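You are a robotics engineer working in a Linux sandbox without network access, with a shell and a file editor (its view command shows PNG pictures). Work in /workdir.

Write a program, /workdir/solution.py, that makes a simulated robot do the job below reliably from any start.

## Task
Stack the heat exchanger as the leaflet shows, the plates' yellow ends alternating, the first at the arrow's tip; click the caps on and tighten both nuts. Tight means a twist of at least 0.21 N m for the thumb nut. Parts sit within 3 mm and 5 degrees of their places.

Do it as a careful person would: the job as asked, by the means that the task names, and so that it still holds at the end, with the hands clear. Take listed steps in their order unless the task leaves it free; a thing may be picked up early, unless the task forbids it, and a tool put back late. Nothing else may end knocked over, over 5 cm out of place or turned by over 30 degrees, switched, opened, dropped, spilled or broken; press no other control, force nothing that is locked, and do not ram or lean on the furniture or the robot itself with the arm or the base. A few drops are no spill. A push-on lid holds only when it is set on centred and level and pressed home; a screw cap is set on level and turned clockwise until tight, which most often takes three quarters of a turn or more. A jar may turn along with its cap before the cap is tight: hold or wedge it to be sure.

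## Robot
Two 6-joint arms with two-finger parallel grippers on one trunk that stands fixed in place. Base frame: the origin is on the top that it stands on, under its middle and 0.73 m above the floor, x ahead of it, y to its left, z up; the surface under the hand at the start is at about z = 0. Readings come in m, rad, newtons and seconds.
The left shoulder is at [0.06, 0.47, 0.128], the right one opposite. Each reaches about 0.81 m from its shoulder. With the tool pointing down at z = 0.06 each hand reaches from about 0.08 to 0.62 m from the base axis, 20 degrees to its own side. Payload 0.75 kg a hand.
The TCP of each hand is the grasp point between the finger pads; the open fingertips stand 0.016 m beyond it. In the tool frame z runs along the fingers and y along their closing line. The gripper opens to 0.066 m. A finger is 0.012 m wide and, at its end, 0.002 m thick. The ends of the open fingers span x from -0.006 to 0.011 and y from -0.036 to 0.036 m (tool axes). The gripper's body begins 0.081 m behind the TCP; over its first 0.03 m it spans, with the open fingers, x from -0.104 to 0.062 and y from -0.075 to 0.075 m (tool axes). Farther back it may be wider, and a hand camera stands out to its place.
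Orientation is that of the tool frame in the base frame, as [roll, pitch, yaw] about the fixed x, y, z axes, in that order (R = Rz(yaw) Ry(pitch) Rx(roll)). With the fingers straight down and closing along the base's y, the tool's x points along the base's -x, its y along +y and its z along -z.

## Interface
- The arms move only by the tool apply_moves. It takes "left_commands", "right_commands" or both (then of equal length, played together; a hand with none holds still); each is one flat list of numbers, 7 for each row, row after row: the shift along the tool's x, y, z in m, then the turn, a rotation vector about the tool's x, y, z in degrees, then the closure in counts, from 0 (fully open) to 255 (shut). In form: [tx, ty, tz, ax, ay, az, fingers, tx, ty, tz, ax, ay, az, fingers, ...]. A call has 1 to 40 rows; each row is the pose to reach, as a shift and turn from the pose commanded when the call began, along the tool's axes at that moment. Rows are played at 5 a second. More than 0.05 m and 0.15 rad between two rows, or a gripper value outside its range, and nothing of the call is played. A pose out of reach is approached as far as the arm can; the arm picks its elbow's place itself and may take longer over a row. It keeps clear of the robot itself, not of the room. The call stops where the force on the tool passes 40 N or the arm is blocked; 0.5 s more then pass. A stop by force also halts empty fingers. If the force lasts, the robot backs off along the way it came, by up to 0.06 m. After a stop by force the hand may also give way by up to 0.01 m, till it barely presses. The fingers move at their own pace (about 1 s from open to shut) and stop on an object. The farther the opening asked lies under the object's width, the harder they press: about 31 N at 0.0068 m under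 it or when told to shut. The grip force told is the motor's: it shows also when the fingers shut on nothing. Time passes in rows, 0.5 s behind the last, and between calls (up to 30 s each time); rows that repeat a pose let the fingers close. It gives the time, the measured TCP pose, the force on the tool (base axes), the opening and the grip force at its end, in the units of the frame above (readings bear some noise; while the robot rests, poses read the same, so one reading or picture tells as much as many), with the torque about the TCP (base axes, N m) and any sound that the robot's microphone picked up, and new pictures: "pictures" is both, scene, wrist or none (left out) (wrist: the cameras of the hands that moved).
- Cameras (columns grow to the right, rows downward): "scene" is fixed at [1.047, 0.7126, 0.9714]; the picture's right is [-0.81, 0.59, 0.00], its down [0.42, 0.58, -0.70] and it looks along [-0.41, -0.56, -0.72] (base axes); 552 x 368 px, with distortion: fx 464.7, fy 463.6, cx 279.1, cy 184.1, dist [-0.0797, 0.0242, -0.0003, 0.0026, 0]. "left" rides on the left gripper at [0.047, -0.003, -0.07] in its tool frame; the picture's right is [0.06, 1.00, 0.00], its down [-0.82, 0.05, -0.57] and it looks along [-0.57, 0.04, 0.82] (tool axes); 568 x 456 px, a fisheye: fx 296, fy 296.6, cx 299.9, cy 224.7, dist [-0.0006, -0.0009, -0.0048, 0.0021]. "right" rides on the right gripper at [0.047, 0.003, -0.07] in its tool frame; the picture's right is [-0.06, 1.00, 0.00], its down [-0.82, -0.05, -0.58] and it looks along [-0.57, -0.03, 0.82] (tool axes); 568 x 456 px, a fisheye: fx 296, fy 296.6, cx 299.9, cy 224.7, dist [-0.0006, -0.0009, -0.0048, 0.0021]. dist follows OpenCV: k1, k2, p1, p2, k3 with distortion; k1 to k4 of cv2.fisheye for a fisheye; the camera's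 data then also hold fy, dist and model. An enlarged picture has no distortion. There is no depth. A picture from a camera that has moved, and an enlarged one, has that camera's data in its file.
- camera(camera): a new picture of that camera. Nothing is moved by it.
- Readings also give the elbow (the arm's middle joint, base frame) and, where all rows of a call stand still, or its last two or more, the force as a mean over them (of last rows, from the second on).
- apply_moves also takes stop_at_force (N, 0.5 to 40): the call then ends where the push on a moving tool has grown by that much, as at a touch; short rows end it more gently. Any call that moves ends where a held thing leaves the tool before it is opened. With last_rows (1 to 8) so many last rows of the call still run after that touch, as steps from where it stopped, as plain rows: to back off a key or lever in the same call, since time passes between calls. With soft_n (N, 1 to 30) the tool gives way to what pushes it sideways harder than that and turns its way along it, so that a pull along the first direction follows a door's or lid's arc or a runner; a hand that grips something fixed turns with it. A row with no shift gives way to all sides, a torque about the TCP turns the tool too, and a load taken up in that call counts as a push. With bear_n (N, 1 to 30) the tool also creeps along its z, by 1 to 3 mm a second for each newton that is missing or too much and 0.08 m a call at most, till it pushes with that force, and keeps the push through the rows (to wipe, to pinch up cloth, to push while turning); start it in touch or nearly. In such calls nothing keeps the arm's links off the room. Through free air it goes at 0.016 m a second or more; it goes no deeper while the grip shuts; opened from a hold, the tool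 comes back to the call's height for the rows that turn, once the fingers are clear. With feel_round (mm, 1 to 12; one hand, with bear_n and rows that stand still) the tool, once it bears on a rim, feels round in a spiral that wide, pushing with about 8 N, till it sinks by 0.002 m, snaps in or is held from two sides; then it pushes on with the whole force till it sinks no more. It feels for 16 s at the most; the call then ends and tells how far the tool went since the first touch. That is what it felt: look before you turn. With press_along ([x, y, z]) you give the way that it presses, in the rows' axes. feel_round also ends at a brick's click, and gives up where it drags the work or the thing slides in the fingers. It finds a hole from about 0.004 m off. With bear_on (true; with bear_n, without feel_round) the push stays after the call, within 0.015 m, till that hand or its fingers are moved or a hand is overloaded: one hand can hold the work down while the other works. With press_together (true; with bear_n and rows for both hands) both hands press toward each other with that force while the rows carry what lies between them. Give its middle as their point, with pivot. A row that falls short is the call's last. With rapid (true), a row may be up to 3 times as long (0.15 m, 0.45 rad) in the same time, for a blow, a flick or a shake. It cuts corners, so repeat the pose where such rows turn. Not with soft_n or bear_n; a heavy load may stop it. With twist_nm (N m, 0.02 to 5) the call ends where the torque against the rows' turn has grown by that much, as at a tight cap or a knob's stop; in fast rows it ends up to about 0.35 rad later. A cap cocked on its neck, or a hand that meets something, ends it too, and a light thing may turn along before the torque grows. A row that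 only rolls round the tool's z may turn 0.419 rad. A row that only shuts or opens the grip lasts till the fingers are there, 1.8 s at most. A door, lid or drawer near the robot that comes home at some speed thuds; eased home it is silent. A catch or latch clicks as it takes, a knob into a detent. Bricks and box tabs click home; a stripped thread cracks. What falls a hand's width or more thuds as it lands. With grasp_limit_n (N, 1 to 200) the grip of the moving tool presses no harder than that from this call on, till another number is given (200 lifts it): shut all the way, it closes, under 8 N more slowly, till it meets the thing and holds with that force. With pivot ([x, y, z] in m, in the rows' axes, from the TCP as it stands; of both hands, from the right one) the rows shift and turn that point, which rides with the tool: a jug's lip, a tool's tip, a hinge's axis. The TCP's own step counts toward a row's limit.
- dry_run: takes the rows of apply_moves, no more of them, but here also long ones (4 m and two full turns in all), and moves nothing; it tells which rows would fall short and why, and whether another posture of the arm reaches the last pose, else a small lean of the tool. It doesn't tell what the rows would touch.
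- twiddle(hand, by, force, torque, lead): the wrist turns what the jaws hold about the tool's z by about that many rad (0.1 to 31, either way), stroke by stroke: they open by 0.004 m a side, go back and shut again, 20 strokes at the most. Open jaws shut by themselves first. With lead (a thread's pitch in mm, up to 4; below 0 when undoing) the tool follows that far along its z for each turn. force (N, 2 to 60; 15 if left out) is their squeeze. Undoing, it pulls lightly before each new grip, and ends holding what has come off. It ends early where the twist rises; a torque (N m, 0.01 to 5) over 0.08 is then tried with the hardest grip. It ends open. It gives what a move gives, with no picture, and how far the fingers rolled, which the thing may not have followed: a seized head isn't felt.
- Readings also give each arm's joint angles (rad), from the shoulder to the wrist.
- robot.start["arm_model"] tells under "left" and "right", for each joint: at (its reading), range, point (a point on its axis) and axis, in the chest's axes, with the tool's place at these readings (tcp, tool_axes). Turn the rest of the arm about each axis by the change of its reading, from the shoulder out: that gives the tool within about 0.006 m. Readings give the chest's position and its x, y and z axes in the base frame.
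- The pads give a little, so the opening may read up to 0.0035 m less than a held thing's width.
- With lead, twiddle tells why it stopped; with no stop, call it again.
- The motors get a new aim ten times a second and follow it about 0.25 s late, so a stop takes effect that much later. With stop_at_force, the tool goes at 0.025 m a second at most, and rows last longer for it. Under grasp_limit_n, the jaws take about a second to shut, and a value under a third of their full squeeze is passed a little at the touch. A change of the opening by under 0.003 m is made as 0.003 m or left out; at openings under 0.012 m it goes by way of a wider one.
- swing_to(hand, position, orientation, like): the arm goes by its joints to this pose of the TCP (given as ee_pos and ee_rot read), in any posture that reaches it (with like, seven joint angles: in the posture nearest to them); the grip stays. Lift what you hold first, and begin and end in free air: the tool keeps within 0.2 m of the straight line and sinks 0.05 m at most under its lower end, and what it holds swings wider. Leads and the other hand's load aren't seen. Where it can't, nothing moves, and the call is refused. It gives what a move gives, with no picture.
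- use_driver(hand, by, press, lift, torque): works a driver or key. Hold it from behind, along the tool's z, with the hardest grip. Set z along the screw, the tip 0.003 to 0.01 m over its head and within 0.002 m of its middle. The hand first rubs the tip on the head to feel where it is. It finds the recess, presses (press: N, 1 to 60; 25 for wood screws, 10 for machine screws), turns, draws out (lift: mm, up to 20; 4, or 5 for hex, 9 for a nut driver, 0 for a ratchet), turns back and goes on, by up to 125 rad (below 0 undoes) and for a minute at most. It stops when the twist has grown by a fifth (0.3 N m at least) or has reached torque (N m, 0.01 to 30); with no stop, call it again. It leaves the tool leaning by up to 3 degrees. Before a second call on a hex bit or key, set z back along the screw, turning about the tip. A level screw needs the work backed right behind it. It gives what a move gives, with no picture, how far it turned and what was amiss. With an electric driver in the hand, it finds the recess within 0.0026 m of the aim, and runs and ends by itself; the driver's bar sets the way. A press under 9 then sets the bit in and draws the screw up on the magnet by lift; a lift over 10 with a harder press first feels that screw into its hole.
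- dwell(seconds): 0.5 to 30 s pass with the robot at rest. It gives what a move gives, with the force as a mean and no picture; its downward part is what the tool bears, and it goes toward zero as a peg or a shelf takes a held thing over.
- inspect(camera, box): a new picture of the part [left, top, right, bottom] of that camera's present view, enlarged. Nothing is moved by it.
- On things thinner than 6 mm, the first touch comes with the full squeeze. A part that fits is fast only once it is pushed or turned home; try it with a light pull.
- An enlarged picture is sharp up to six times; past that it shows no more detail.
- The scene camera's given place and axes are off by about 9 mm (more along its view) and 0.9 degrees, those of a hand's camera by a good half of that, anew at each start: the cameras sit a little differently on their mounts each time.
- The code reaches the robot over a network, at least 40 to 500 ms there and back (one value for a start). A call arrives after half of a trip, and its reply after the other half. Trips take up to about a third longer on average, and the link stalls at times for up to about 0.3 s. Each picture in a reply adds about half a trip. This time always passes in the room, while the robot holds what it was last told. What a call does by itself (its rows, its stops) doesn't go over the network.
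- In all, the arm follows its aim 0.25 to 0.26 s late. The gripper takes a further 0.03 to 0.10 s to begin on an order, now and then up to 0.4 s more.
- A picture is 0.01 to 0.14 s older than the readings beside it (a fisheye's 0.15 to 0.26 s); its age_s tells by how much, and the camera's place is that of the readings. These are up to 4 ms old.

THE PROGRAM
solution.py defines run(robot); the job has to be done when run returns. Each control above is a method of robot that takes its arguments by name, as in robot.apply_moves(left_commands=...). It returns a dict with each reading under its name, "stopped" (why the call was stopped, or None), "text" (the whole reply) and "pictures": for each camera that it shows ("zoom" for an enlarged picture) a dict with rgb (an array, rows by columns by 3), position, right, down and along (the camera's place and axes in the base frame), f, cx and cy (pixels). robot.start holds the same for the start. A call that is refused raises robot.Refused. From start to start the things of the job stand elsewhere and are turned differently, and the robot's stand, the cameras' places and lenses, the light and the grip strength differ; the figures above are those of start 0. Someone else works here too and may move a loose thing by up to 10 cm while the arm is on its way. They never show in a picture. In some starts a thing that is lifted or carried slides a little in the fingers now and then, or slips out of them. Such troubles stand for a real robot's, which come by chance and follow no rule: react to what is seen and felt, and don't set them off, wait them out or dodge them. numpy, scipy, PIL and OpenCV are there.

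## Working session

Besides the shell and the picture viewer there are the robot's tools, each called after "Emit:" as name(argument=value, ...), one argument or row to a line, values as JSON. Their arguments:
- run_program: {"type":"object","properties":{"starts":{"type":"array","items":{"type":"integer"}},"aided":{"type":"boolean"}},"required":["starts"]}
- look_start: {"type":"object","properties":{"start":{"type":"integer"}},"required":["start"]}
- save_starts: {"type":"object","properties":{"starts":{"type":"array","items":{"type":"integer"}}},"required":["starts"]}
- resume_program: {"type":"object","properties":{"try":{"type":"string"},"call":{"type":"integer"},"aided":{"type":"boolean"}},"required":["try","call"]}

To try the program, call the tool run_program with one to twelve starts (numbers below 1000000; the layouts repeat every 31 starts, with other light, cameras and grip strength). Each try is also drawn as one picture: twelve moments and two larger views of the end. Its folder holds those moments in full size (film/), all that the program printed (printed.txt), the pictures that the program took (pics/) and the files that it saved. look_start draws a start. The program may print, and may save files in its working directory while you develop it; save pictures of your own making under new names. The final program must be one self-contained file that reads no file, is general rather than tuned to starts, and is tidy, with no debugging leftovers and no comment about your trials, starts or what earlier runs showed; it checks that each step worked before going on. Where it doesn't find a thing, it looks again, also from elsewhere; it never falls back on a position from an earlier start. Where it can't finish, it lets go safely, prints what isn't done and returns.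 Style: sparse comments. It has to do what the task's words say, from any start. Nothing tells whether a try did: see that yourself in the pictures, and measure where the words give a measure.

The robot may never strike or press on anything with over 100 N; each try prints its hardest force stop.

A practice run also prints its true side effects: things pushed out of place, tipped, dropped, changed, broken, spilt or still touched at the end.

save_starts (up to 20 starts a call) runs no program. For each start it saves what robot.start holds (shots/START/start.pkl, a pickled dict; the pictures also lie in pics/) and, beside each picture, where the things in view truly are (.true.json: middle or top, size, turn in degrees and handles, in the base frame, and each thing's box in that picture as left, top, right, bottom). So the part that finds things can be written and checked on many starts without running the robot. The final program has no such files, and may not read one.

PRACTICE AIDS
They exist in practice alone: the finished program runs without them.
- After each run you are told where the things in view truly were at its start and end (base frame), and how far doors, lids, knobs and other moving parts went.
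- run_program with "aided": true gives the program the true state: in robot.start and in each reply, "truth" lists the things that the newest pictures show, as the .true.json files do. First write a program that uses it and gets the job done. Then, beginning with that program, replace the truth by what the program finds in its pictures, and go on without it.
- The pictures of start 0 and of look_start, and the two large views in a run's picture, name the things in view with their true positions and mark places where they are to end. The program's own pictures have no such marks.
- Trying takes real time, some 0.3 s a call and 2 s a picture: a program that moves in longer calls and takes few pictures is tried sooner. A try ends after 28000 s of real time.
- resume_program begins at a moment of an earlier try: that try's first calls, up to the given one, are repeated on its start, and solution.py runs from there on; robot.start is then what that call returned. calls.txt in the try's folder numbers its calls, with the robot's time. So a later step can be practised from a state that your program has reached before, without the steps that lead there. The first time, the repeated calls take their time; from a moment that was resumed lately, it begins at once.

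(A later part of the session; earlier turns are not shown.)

Emit:
run_program(
  starts=[0,6,16,21],
)

```text
start 0: the program ran to its end; ended at 234 s after 88 calls; force stops 0; side effects: none; picture: runs/011_start0/film.png
truly, at the start (base frame, m): chevron plate middle [0.415, -0.13, 0.023], turned 180.0 degrees; chevron plate middle [0.415, -0.213, 0.023], turned 180.0 degrees; chevron plate middle [0.415, -0.296, 0.023], turned 0.0 degrees; chevron plate middle [0.415, -0.379, 0.023], turned 180.0 degrees; chevron plate middle [0.415, 0.19, 0.023], turned 0.0 degrees; chevron plate middle [0.415, 0.273, 0.023], turned 180.0 degrees; chevron plate middle [0.415, 0.356, 0.023], turned 0.0 degrees; chevron plate middle [0.415, 0.439, 0.023], turned 0.0 degrees; chevron plate middle [0.58, -0.07, 0.023], turned 90.0 degrees; cover plate middle [0.58, 0.13, 0.033], turned 90.0 degrees; spacer sleeve middle [0.555, -0.21, 0.025], turned 90.0 degrees; spacer sleeve middle [0.555, -0.265, 0.025], turned 90.0 degrees; thumb nut middle [0.555, -0.325, 0.019], turned 90.0 degrees; thumb nut middle [0.617, -0.325, 0.019], turned 90.0 degrees; port cap middle [0.55, 0.27, 0.021], turned 90.0 degrees; port cap middle [0.55, 0.325, 0.021], turned 90.0 degrees
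truly, at the end (base frame, m): chevron plate middle [0.415, -0.13, 0.023], turned 180.0 degrees; chevron plate middle [0.415, -0.213, 0.023], turned 180.0 degrees; chevron plate middle [0.415, -0.296, 0.023], turned 0.0 degrees; chevron plate middle [0.415, -0.379, 0.023], turned 180.0 degrees; chevron plate middle [0.415, 0.19, 0.023], turned 0.0 degrees; chevron plate middle [0.415, 0.273, 0.023], turned 180.0 degrees; chevron plate middle [0.415, 0.356, 0.023], turned 0.0 degrees; chevron plate middle [0.415, 0.439, 0.023], turned 0.0 degrees; chevron plate middle [0.58, -0.07, 0.023], turned 90.0 degrees; cover plate middle [0.58, 0.13, 0.033], turned 90.0 degrees; spacer sleeve middle [0.555, -0.21, 0.025], turned 90.0 degrees; spacer sleeve middle [0.555, -0.265, 0.025], turned 90.0 degrees; thumb nut middle [0.555, -0.325, 0.019], turned 90.0 degrees; thumb nut middle [0.617, -0.325, 0.019], turned 90.0 degrees; port cap middle [0.55, 0.27, 0.021], turned 90.0 degrees; port cap middle [0.55, 0.325, 0.021], turned 90.0 degrees
k right drift [-0.9 -0.6 -0.4  1.   0.3  0.2]
landed [ 0.65  0.2   0.74 -1.94  1.33  2.9 ] lag [[-2.44  3.95  0.08 -6.05 -1.31 -4.68]
 [ 2.5  44.13 13.39  0.2   6.48  2.18]]
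   look right drift [-1.5 -0.6  0.   0.9 -0.8  1.1]
landed [ 0.81 -0.63  2.89  8.58  3.02 -5.58] lag [[-2.83  3.48 -1.56 -5.2  -1.09 -4.38]
 [ 1.73 43.18 12.57  1.9   6.9   2.79]]
   look right drift [-0.  -0.   0.2  0.7  1.1  0. ]
landed [ 0.66 -0.5  -0.25  3.42  5.33  0.38] lag [[-2.83  2.96 -1.12 -4.81 -3.32 -4.43]
 [ 1.73 42.93 13.46  2.09  5.79  2.69]]
   look right drift [-0.1 -0.1  0.2 -0.6  2.2  0.8]
landed [0.19 1.29 2.1  3.82 2.05 4.9 ] lag [[-2.69  1.76  0.17 -5.37 -3.24 -4.92]
 [ 1.79 40.53 14.11  0.99  5.96  2.44]]
   look right drift [-1.1 -0.4 -0.2  1.7 -0.9  1. ]
unreach (0.44, 0.3, 0.14) 150 -10 0.49658622188387264 [ 0.43  0.34  1.42 -0.02  1.56  3.05]
landed [ 0.85 -0.57  1.18  3.21  4.88 -1.1 ] lag [[-2.54  1.51 -0.32 -4.75 -3.43 -5.02]
 [ 1.87 40.01 13.86  2.23  5.57  2.23]]
   look right drift [-0.3  0.6 -0.2 -0.4  1.  -0.4]
landed [ 0.64 -0.71  2.29  8.79  3.73 -2.29] lag [[-2.76  0.45  0.31 -4.64 -4.1  -4.74]
 [ 1.42 37.9  14.18  2.44  4.24  2.37]]
   look right drift [-0.6 -0.7 -0.1  1.2 -0.4  0.7]
landed [-0.07 -1.9  -1.33 -0.68  4.53  1.57] lag [[-1.09  0.67  1.22 -4.86 -5.3  -4.14]
 [ 2.26 38.01 14.63  2.22  1.84  3.58]]
   look right drift [-0.3 -0.2  0.2 -0.2  0.4  0.1]
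landed [-0.05  0.52  0.83 -2.86 -1.95 -4.75] lag [[-1.03 -0.17  1.63 -4.44 -5.52 -3.27]
 [ 2.37 37.59 14.84  3.06  1.39  4.01]]
   look right drift [-2.   0.4 -0.3 -0.4 -2.1  0.2]
landed [ 0.8  -0.41 -1.69 -6.63  3.53  0.19] lag [[-1.12  2.2  -0.77 -4.98 -4.39 -3.32]
 [ 2.19 38.78 13.64  2.79  3.65  3.92]]
   look right drift [-1.7 -0.6  0.   1.3 -0.2  1. ]
   look right drift [-1.7 -0.6  0.1  1.6 -0.2  1.1]
landed [ 1.5  -0.41 -1.22 -0.8   3.59 -4.86] lag [[-1.52  2.92 -0.3  -4.56 -4.39 -3.01]
 [ 1.99 39.14 13.87  3.    3.65  4.55]]
   look right drift [-2.   0.3 -0.1 -0.4 -1.3  0. ]
   look right drift [-2.   0.3 -0.1 -0.3 -1.4  0.1]
landed [ 0.68 -0.41 -0.98 -5.42  4.85 -3.13] lag [[-1.41  5.11 -2.7  -6.09 -3.19 -1.9 ]
 [ 2.05 40.23 12.67  2.23  6.05  6.77]]
   look right drift [-1.4 -0.7 -0.1  0.6 -0.  -0.2]
   look right drift [-1.4 -0.8  0.1  0.7 -0.  -0.1]
landed [ 0.7   0.8  -0.3  -3.59 -2.    1.6 ] lag [[-1.56  6.26 -4.37 -6.47 -2.44 -2.2 ]
 [ 1.89 40.81 11.83  1.46  7.55  6.16]]
   look right drift [-0.2  0.  -0.1  0.1  0.7 -0.8]
   look right drift [-0.2 -0.1 -0.1  0.1  0.9 -0.8]

start 6: the program ran to its end; ended at 221 s after 88 calls; force stops 0; side effects: none; picture: runs/011_start6/film.png
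truly, at the start (base frame, m): chevron plate middle [0.415, -0.13, 0.023], turned 180.0 degrees; chevron plate middle [0.415, -0.213, 0.023], turned 180.0 degrees; chevron plate middle [0.415, -0.296, 0.023], turned 0.0 degrees; chevron plate middle [0.415, -0.379, 0.023], turned 180.0 degrees; chevron plate middle [0.415, 0.19, 0.023], turned 0.0 degrees; chevron plate middle [0.415, 0.273, 0.023], turned 180.0 degrees; chevron plate middle [0.415, 0.356, 0.023], turned 0.0 degrees; chevron plate middle [0.415, 0.439, 0.023], turned 0.0 degrees; chevron plate middle [0.58, -0.07, 0.023], turned 90.0 degrees; cover plate middle [0.58, 0.13, 0.033], turned 90.0 degrees; spacer sleeve middle [0.555, -0.21, 0.025], turned 90.0 degrees; spacer sleeve middle [0.555, -0.265, 0.025], turned 90.0 degrees; thumb nut middle [0.555, -0.325, 0.019], turned 90.0 degrees; thumb nut middle [0.617, -0.325, 0.019], turned 90.0 degrees; port cap middle [0.55, 0.27, 0.021], turned 90.0 degrees; port cap middle [0.55, 0.325, 0.021], turned 90.0 degrees
truly, at the end (base frame, m): chevron plate middle [0.415, -0.13, 0.023], turned 180.0 degrees; chevron plate middle [0.415, -0.213, 0.023], turned 180.0 degrees; chevron plate middle [0.415, -0.296, 0.023], turned 0.0 degrees; chevron plate middle [0.415, -0.379, 0.023], turned 180.0 degrees; chevron plate middle [0.415, 0.19, 0.023], turned 0.0 degrees; chevron plate middle [0.415, 0.273, 0.023], turned 180.0 degrees; chevron plate middle [0.415, 0.356, 0.023], turned 0.0 degrees; chevron plate middle [0.415, 0.439, 0.023], turned 0.0 degrees; chevron plate middle [0.58, -0.07, 0.023], turned 90.0 degrees; cover plate middle [0.58, 0.13, 0.033], turned 90.0 degrees; spacer sleeve middle [0.555, -0.21, 0.025], turned 90.0 degrees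; spacer sleeve middle [0.555, -0.265, 0.025], turned 90.0 degrees; thumb nut middle [0.555, -0.325, 0.019], turned 90.0 degrees; thumb nut middle [0.617, -0.325, 0.019], turned 90.0 degrees; port cap middle [0.55, 0.27, 0.021], turned 90.0 degrees; port cap middle [0.55, 0.325, 0.021], turned 90.0 degrees
ok right drift [-0.2 -1.1  0.2  0.4 -2.4  1.9]
landed [ 0.01  1.5  -0.99 -2.94  5.33  2.9 ] lag [[-1.81  5.67 -1.77 -4.93 -4.7  -1.65]
 [ 3.48 45.23 14.27  0.18  5.34  5.5 ]]
   look right drift [-0.7 -1.1  0.1  2.2 -1.6  0.6]
landed [-0.88 -1.22  3.1   5.59  7.    0.61] lag [[-1.32  4.47 -1.64 -4.8  -4.9  -1.28]
 [ 4.46 42.84 14.34  0.45  4.92  6.25]]
   look right drift [ 0.1 -0.1 -0.2  1.   1.1  0.5]
landed [ 0.   -1.3   1.43  0.81  1.32  5.98] lag [[-1.03  4.94 -2.74 -4.42 -3.73 -1.74]
 [ 5.05 43.08 12.13  0.64  5.51  5.32]]
   look right drift [ 0.1 -0.1  0.8 -0.   0.7  1.6]
landed [ 0.04 -0.03  3.42  9.84  1.05  2.08] lag [[-1.29  3.74 -2.19 -5.08 -3.96 -1.3 ]
 [ 4.92 40.68 12.4  -0.68  5.06  5.54]]
   look right drift [-0.3 -0.8 -0.   1.  -2.1  1.4]
unreach (0.44, 0.3, 0.14) 150 -10 0.4967642749032453 [ 0.43  0.34  1.42 -0.02  1.56  3.05]
landed [-0.49 -0.71  0.91  3.21  2.5   1.61] lag [[-1.19  3.13 -1.33 -4.52 -4.1  -1.74]
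 [ 4.97 39.45 12.83  0.44  4.77  4.67]]
   look right drift [-0.1  0.1  0.2 -1.4  0.4  0.1]
landed [1.14 0.79 2.49 4.8  2.42 2.53] lag [[-1.83  1.93 -0.3  -4.39 -4.14 -3.72]
 [ 4.33 37.05 13.35  0.68  4.7   3.68]]
   look right drift [-0.1 -0.3  0.2  1.1  0.1  0.8]
landed [ 0.84  0.1  -1.88  1.32  0.53  1.57] lag [[-2.18  2.91  0.36 -4.25 -5.09 -4.22]
 [ 4.16 37.54 13.68  0.83  2.79  2.67]]
   look right drift [ 0.1 -0.   0.5  1.   1.4 -0.1]
landed [-0.63 -1.83  1.48  1.5   1.06 -8.52] lag [[-2.82  1.9  -0.15 -4.03 -4.2  -3.36]
 [ 2.88 37.04 13.42  1.28  4.59  3.1 ]]
   look right drift [-1.2 -0.3 -0.   0.2 -4.2  0.1]
landed [ 1.57  0.69 -3.18 -3.63  1.53  0.2 ] lag [[-3.01  2.47  2.25 -4.07 -5.05 -3.83]
 [ 2.49 37.32 14.62  1.26  2.87  2.16]]
   look right drift [-0.4 -1.1  0.3  1.4 -1.6  1.5]
   look right drift [-0.4 -1.1  0.3  1.4 -1.6  1.6]
landed [-2.1   1.3   0.53 -2.29  3.6  -0.52] lag [[-2.12  3.32 -0.15 -5.11 -3.85 -2.79]
 [ 2.93 37.75 13.42  0.73  5.27  4.25]]
   look right drift [-1.2 -0.4  0.3 -0.9 -3.5  1. ]
   look right drift [-1.2 -0.4  0.2 -0.9 -3.6  1. ]
landed [ 1.87  0.   -0.77 -5.43  3.87  2.62] lag [[-2.6   4.68 -1.31 -5.95 -2.9  -3.26]
 [ 2.7  38.43 12.84  0.32  7.18  3.3 ]]
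   look right drift [-0.6 -0.7  0.3  2.1 -2.2  1.5]
   look right drift [-0.6 -0.7  0.3  2.1 -2.2  1.6]
landed [-1.31  1.1  -0.79  1.59  6.    0.6 ] lag [[-2.69  2.28  1.09 -6.09 -4.1  -3.41]
 [ 2.6  37.23 14.04  0.03  4.78  3.01]]
   look right drift [ 0.  -0.1  0.3  0.7  1.9  0.8]
   look right drift [ 0.  -0.1  0.3  0.8  2.   0.9]

start 16: the program ran to its end; ended at 236 s after 88 calls; force stops 0; side effects: none; picture: runs/011_start16/film.png
truly, at the start (base frame, m): chevron plate middle [0.415, -0.13, 0.023], turned 180.0 degrees; chevron plate middle [0.415, -0.213, 0.023], turned 180.0 degrees; chevron plate middle [0.415, -0.296, 0.023], turned 0.0 degrees; chevron plate middle [0.415, -0.379, 0.023], turned 180.0 degrees; chevron plate middle [0.415, 0.19, 0.023], turned 0.0 degrees; chevron plate middle [0.415, 0.273, 0.023], turned 180.0 degrees; chevron plate middle [0.415, 0.356, 0.023], turned 0.0 degrees; chevron plate middle [0.415, 0.439, 0.023], turned 0.0 degrees; chevron plate middle [0.58, -0.07, 0.023], turned 90.0 degrees; cover plate middle [0.58, 0.13, 0.033], turned 90.0 degrees; spacer sleeve middle [0.555, -0.21, 0.025], turned 90.0 degrees; spacer sleeve middle [0.555, -0.265, 0.025], turned 90.0 degrees; thumb nut middle [0.555, -0.325, 0.019], turned 90.0 degrees; thumb nut middle [0.617, -0.325, 0.019], turned 90.0 degrees; port cap middle [0.55, 0.27, 0.021], turned 90.0 degrees; port cap middle [0.55, 0.325, 0.021], turned 90.0 degrees
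truly, at the end (base frame, m): chevron plate middle [0.415, -0.13, 0.023], turned 180.0 degrees; chevron plate middle [0.415, -0.213, 0.023], turned 180.0 degrees; chevron plate middle [0.415, -0.296, 0.023], turned 0.0 degrees; chevron plate middle [0.415, -0.379, 0.023], turned 180.0 degrees; chevron plate middle [0.415, 0.19, 0.023], turned 0.0 degrees; chevron plate middle [0.415, 0.273, 0.023], turned 180.0 degrees; chevron plate middle [0.415, 0.356, 0.023], turned 0.0 degrees; chevron plate middle [0.415, 0.439, 0.023], turned 0.0 degrees; chevron plate middle [0.58, -0.07, 0.023], turned 90.0 degrees; cover plate middle [0.58, 0.13, 0.033], turned 90.0 degrees; spacer sleeve middle [0.555, -0.21, 0.025], turned 90.0 degrees; spacer sleeve middle [0.555, -0.265, 0.025], turned 90.0 degrees; thumb nut middle [0.555, -0.325, 0.019], turned 90.0 degrees; thumb nut middle [0.617, -0.325, 0.019], turned 90.0 degrees; port cap middle [0.55, 0.27, 0.021], turned 90.0 degrees; port cap middle [0.55, 0.325, 0.021], turned 90.0 degrees
ok right drift [ 1.7 -0.9  0.2 -0.3 -0.9  0.3]
landed [ 0.79 -0.1  -0.52 -2.1   3.33  1.09] lag [[-2.84  6.9  -2.45 -4.49 -2.03 -3.81]
 [ 1.74 46.16 10.54  0.49  5.71  2.54]]
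   look right drift [ 1.3 -1.   0.4  1.7  0.1 -1. ]
landed [-0.07 -0.61  3.6   3.59  9.   -0.58] lag [[-2.49  5.77 -3.02 -4.78 -2.04 -3.33]
 [ 2.43 43.9  10.26 -0.09  5.68  3.5 ]]
   look right drift [ 0.3 -0.2  0.2  1.1 -0.7 -0.5]
landed [0.32 0.1  0.26 2.92 0.33 1.44] lag [[-2.73  5.82 -3.12 -4.16 -2.21 -3.69]
 [ 1.95 43.93 10.05  0.22  5.59  2.78]]
   look right drift [ 0.4  0.1 -0.1  0.1 -0.8 -0.4]
landed [-0.94  0.46  2.86 11.49 -1.95  3.  ] lag [[-2.37  4.62 -1.54 -4.38 -3.15 -3.47]
 [ 2.13 41.53 10.84 -0.21  3.73  2.89]]
   look right drift [ 1.5 -1.   0.6  1.5 -0.7 -1.5]
unreach (0.44, 0.3, 0.14) 150 -10 0.4966659407898453 [ 0.43  0.34  1.42 -0.02  1.56  3.05]
landed [-0.49 -0.85  1.47  3.21  6.81 -1.61] lag [[-2.17  3.51  0.22 -3.76 -3.88 -3.41]
 [ 2.23 39.31 11.72  1.02  2.27  3.01]]
   look right drift [-0.5 -0.7  0.1 -0.3  0.1 -0.6]
landed [-0.14 -0.72  2.6   6.79  0.05 -0.19] lag [[-2.33  2.51  0.27 -3.25 -3.81 -4.05]
 [ 1.92 37.3  11.74  2.04  2.41  2.7 ]]
   look right drift [ 0.9 -0.2  0.1  1.2 -0.9 -1.3]
landed [ 0.15 -0.8   0.33  0.32 -0.47  1.57] lag [[-1.94  2.91 -0.65 -3.15 -3.51 -4.09]
 [ 2.11 37.5  11.28  2.14  3.    2.6 ]]
   look right drift [ 0.6 -0.1 -0.   1.2 -1.2 -0.3]
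landed [ 0.63 -0.08  0.23 -0.89  0.06 -1.94] lag [[-1.95  2.3   0.2  -2.98 -3.68 -3.77]
 [ 2.09 37.19 11.71  2.48  2.67  2.76]]
   look right drift [ 1.1 -2.   0.9 -0.5 -1.3 -0.3]
landed [ 0.21  0.   -1.18  1.38 -1.47  1.18] lag [[-2.01  2.18  1.67 -2.58 -4.59 -4.17]
 [ 1.97 37.14 12.45  2.68  0.84  1.97]]
   look right drift [ 1.2 -0.9  0.2  0.6 -0.6  0.2]
   look right drift [ 1.2 -0.9  0.3  0.8 -0.7  0.3]
landed [ 0.46 -0.22 -0.77 -0.79  1.6  -1.39] lag [[-2.23  2.82  1.47 -2.16 -4.52 -4.25]
 [ 1.86 37.46 12.34  2.89  0.98  1.8 ]]
   look right drift [ 0.9 -2.2  0.2 -0.8 -1.2  0.7]
   look right drift [ 0.7 -2.2  0.4 -0.7 -1.4  0.8]
landed [ 0.72  0.2  -1.21 -1.28  4.87  0.99] lag [[-1.76  3.52  1.07 -3.63 -4.45 -4.  ]
 [ 2.09 37.81 12.14  2.16  1.12  2.3 ]]
   look right drift [ 1.6 -0.9  0.7  0.3 -1.2 -1.3]
   look right drift [ 1.5 -0.9  0.8  0.5 -1.3 -1.1]
landed [ 0.3  -0.5  -0.3  -1.59  2.   -1.59] lag [[-1.53  3.86  0.8  -3.98 -4.67 -3.44]
 [ 2.33 37.98 12.01  1.46  0.69  3.42]]
   look right drift [ 0.5 -0.2  0.  -0.2  0.3 -0.8]
   look right drift [ 0.5 -0.2  0.1 -0.1  0.6 -0.7]

start 21: the program ran to its end; ended at 227 s after 88 calls; force stops 0; side effects: none; picture: runs/011_start21/film.png
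truly, at the start (base frame, m): chevron plate middle [0.415, -0.13, 0.023], turned 180.0 degrees; chevron plate middle [0.415, -0.213, 0.023], turned 180.0 degrees; chevron plate middle [0.415, -0.296, 0.023], turned 0.0 degrees; chevron plate middle [0.415, -0.379, 0.023], turned 180.0 degrees; chevron plate middle [0.415, 0.19, 0.023], turned 0.0 degrees; chevron plate middle [0.415, 0.273, 0.023], turned 180.0 degrees; chevron plate middle [0.415, 0.356, 0.023], turned 0.0 degrees; chevron plate middle [0.415, 0.439, 0.023], turned 0.0 degrees; chevron plate middle [0.58, -0.07, 0.023], turned 90.0 degrees; cover plate middle [0.58, 0.13, 0.033], turned 90.0 degrees; spacer sleeve middle [0.555, -0.21, 0.025], turned 90.0 degrees; spacer sleeve middle [0.555, -0.265, 0.025], turned 90.0 degrees; thumb nut middle [0.555, -0.325, 0.019], turned 90.0 degrees; thumb nut middle [0.617, -0.325, 0.019], turned 90.0 degrees; port cap middle [0.55, 0.27, 0.021], turned 90.0 degrees; port cap middle [0.55, 0.325, 0.021], turned 90.0 degrees
truly, at the end (base frame, m): chevron plate middle [0.415, -0.13, 0.023], turned 180.0 degrees; chevron plate middle [0.415, -0.213, 0.023], turned 180.0 degrees; chevron plate middle [0.415, -0.296, 0.023], turned 0.0 degrees; chevron plate middle [0.415, -0.379, 0.023], turned 180.0 degrees; chevron plate middle [0.415, 0.19, 0.023], turned 0.0 degrees; chevron plate middle [0.415, 0.273, 0.023], turned 180.0 degrees; chevron plate middle [0.415, 0.356, 0.023], turned 0.0 degrees; chevron plate middle [0.415, 0.439, 0.023], turned 0.0 degrees; chevron plate middle [0.58, -0.07, 0.023], turned 90.0 degrees; cover plate middle [0.58, 0.13, 0.033], turned 90.0 degrees; spacer sleeve middle [0.555, -0.21, 0.025], turned 90.0 degrees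; spacer sleeve middle [0.555, -0.265, 0.025], turned 90.0 degrees; thumb nut middle [0.555, -0.325, 0.019], turned 90.0 degrees; thumb nut middle [0.617, -0.325, 0.019], turned 90.0 degrees; port cap middle [0.55, 0.27, 0.021], turned 90.0 degrees; port cap middle [0.55, 0.325, 0.021], turned 90.0 degrees
ht drift [-0.5 -1.1  0.4 -0.2 -0.6  1.3]
landed [ 1.98 -0.31 -0.96 -2.84  5.33 -1.64] lag [[-2.48  5.84 -0.77 -5.5  -5.19 -1.4 ]
 [ 2.47 45.4  13.08 -0.2   3.43  5.1 ]]
   look right drift [-0.5 -1.   0.4  1.2  0.1  0.4]
landed [-0.18 -0.82  3.5   6.59  5.01 -1.58] lag [[-2.4   4.9  -1.75 -5.08 -4.93 -1.16]
 [ 2.63 43.53 12.59  0.66  3.95  5.58]]
   look right drift [ 0.  -0.2  0.4 -0.7  0.2  1.5]
landed [ 0.66 -0.8   0.97  1.23  0.32  5.07] lag [[-2.34  5.9  -2.88 -4.67 -3.92 -1.73]
 [ 2.75 44.02 10.33  0.86  4.45  4.44]]
   look right drift [ 0.  -0.6  0.6 -0.1  0.6  0.5]
landed [ 0.17 -0.91  1.86  7.78 -1.97  7.7 ] lag [[-3.05  5.2  -2.67 -4.66 -4.45 -4.13]
 [ 2.39 42.63 10.44  0.88  3.39  3.24]]
   look right drift [-0.5 -0.8 -0.   0.8 -0.6  1.1]
unreach (0.44, 0.3, 0.14) 150 -10 0.4966730489554968 [ 0.43  0.34  1.42 -0.02  1.56  3.05]
landed [-0.07  0.12  2.35 -1.79 -0.99 -3.67] lag [[-2.43  4.86 -3.99 -4.87 -3.27 -3.47]
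 [ 2.7  41.94  9.77  0.47  5.75  4.56]]
   look right drift [-0.1  0.2  0.  -1.5 -1.3  0.3]
landed [-0.2   0.69  2.57  3.79  3.81 -6.42] lag [[-2.4   3.66 -2.58 -5.26 -3.32 -1.07]
 [ 2.74 39.54 10.48 -0.31  5.66  5.76]]
   look right drift [-0.1 -0.7  0.4  0.1  0.5  0.5]
landed [-0.05 -0.2   0.3   0.97 -0.47  3.54] lag [[-2.42  3.62 -2.84 -5.09 -3.16 -1.64]
 [ 2.73 39.52 10.35 -0.15  5.97  4.62]]
   look right drift [ 0.1 -0.4  0.2 -1.3 -0.2  1.4]
landed [-0.33  0.35  1.16 -3.57 -0.93 -0.06] lag [[-2.53  2.75 -2.93 -4.31 -3.05 -3.1 ]
 [ 2.51 39.09 10.3   1.42  6.19  3.89]]
   look right drift [-1.  -0.6  0.2  0.9 -1.4  1.1]
landed [-0.36 -0.8  -1.39  1.38 -2.47  1.18] lag [[-2.54  3.69 -3.15 -3.65 -3.7  -3.43]
 [ 2.49 39.56 10.19  1.75  4.9   3.23]]
   look right drift [-0.7 -0.9  0.2  0.6 -1.9  0. ]
   look right drift [-0.7 -0.9  0.3  0.7 -1.9  0.1]
landed [ 1.65 -0.11 -0.43 -0.8   1.59 -4.85] lag [[-2.86  3.43 -1.54 -2.85 -4.06 -3.25]
 [ 2.33 39.43 11.    2.15  4.17  3.6 ]]
   look right drift [-0.9 -0.8  0.1  0.5 -1.6  1.6]
   look right drift [-1.  -0.8  0.2  0.6 -1.7  1.6]
landed [ 1.04 -0.   -0.98 -2.85  3.87  1.8 ] lag [[-2.8   4.48 -2.46 -3.9  -3.61 -3.32]
 [ 2.35 39.95 10.54  1.62  5.07  3.45]]
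   look right drift [-0.7 -1.1  0.2  1.1 -0.7  1.9]
   look right drift [-0.8 -1.1  0.3  1.3 -0.8  2. ]
landed [ 0.6   0.49 -1.5  -3.59 -2.    0.6 ] lag [[-2.86  5.98 -3.5  -4.29 -3.35 -3.38]
 [ 2.29 40.7  10.02  0.85  5.59  3.33]]
   look right drift [-0.1 -0.   0.2 -1.6 -0.1  0.6]
   look right drift [-0.1 -0.1  0.3 -1.6  0.1  0.6]
```

```bash
cd /workdir; ls; ls src dev runs; wc -l src/*.py; cat src/p1_geometry.py
```

```text
dev
pics
runs
shots
solution.py
src
start0
dev:
a2.py
a3.py
a4.py
a5.py
a6.py
build.py
dbg.py
e1.py
e2.py
e3.py
e4.py
e5.py
explib.py
kin.py
mk.sh
mont.py
t1.py
vis0.py
vis1.py

runs:
002_start1
004_start0
005_start3
006_start0
007_start0
007_start5
008_start0
008_start5
008_start9
009_start17
010_start0
011_start0
011_start16
011_start21
011_start6

src:
p1_geometry.py
p2_vision.py
p3_arm.py
p4_calib.py
  137 src/p1_geometry.py
  343 src/p2_vision.py
  224 src/p3_arm.py
   71 src/p4_calib.py
  775 total
"""Assembles the plate heat exchanger: plates, cover, port caps, sleeves and thumb nuts.

The hand cameras find the parts and calibrate the arms. Poses are 4x4 matrices in the base
frame. A part's origin is the middle of its top; its x points to the yellow end or arrow tip.
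"""
import itertools

import cv2
import numpy as np
from scipy.optimize import least_squares, linear_sum_assignment
from scipy.spatial import ConvexHull
from scipy.spatial.transform import Rotation

MM = 1e-3
DEG = np.pi / 180
X, Y, Z = np.eye(3)


# ---------------------------------------------------------------- geometry

def frame(rotation=np.eye(3), position=(0, 0, 0)):
    pose = np.eye(4)
    pose[:3, :3], pose[:3, 3] = rotation, position
    return pose


def shift(x=0.0, y=0.0, z=0.0):
    return frame(position=(x, y, z))


def turn(axis, angle):
    pose = np.eye(4)
    i, j = (axis + 1) % 3, (axis + 2) % 3
    pose[i, i] = pose[j, j] = np.cos(angle)
    pose[j, i] = np.sin(angle)
    pose[i, j] = -pose[j, i]
    return pose


def inverse(pose):
    return frame(pose[:3, :3].T, -pose[:3, :3].T @ pose[:3, 3])


def carry(pose, points):
    return np.asarray(points) @ pose[:3, :3].T + pose[:3, 3]


def nudge(step):
    """Pose from a shift and a rotation vector."""
    return frame(cv2.Rodrigues(np.array(step[3:], float))[0], step[:3])


def difference(a, b):
    """Shift and rotation vector from pose a to pose b, in a's axes."""
    step = inverse(a) @ b
    return np.r_[step[:3, 3], Rotation.from_matrix(step[:3, :3]).as_rotvec()]


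def wrap(angle):
    return (angle + np.pi) % (2 * np.pi) - np.pi


def yaw_of(pose):
    return np.arctan2(pose[1, 0], pose[0, 0])


def tilt_of(pose):
    return np.arccos(np.clip(pose[2, 2], -1, 1))


def level(position, yaw=0.0):
    return shift(*position) @ turn(2, yaw)


def apart(a, b):
    return np.linalg.norm(a[:2, 3] - b[:2, 3])


def hand_pose(position, heading, lean=0.0, roll=0.0):
    """Fingers down, camera behind; lean tips the wrist toward the heading."""
    return level(position, heading) @ turn(1, lean) @ turn(0, roll) @ turn(1, np.pi)


class Solid:
    """Convex body given by its corners."""

    def __init__(self, corners):
        self.corners = np.array(corners, float)
        self.planes = np.unique(ConvexHull(self.corners).equations.round(7), axis=0)

    def distance(self, points):
        return (points @ self.planes[:, :3].T + self.planes[:, 3]).max(-1)

    def hides(self, eye, points, margin):
        start = self.planes[:, :3] @ eye + self.planes[:, 3] - margin
        rate = (points - eye) @ self.planes[:, :3].T
        with np.errstate(divide="ignore", invalid="ignore"):
            cross = -start / rate
        enter = np.where(rate < 0, cross, 0).max(-1)
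        leave = np.where(rate >= 0, cross, 1).min(-1)
        return np.maximum(enter, 0) < np.minimum(leave, 1)


def block(xs, ys, zs):
    return Solid(np.array(list(itertools.product(xs, ys, zs))) * MM)


# The hand in tool axes. A finger's y counts from the inner face of its tip.
TIP_X, TIP_Z, TIP_HALF = 4 * MM, 16 * MM, 5 * MM
FINGER = Solid(np.array([(x, y, z) for xs, ys, z in (((-1, 9), (0, 2), 16), ((-13, 21), (2, 22), -30),
                                                     ((-25, 35), (3, 26), -52), ((-18, 26), (3, 26), -81))
                         for x in xs for y in ys]) * MM)
HAND_BODY = (block((-20, 26), (-75, 75), (-200, -81)), block((-35, 0), (-40, 40), (-130, -92)),
             block((20, 69), (-14, 14), (-92, -66)), block((-106, -60), (-35, 35), (-150, -98)))
OPEN_GAP = 66 * MM


def finger_frames(gap):
    return shift(y=-gap / 2) @ np.diag([1.0, -1, 1, 1]), shift(y=gap / 2)


def hand_clearance(tool, gap, points):
    """Least distance between the hand and a cloud of points."""
    local = carry(inverse(tool), points)
    local = local[np.abs(local).max(1) < 0.16]
    if not len(local):
        return 1.0
    folded = np.c_[local[:, 0], np.abs(local[:, 1]) - gap / 2, local[:, 2]]
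    return min(solid.distance(cloud).min() for solid, cloud in
               [(FINGER, folded)] + [(body, local) for body in HAND_BODY])


def hand_corners(tool, gap):
    corners = [carry(side, FINGER.corners) for side in finger_frames(gap)]
    return carry(tool, np.vstack(corners + [body.corners for body in HAND_BODY]))
```

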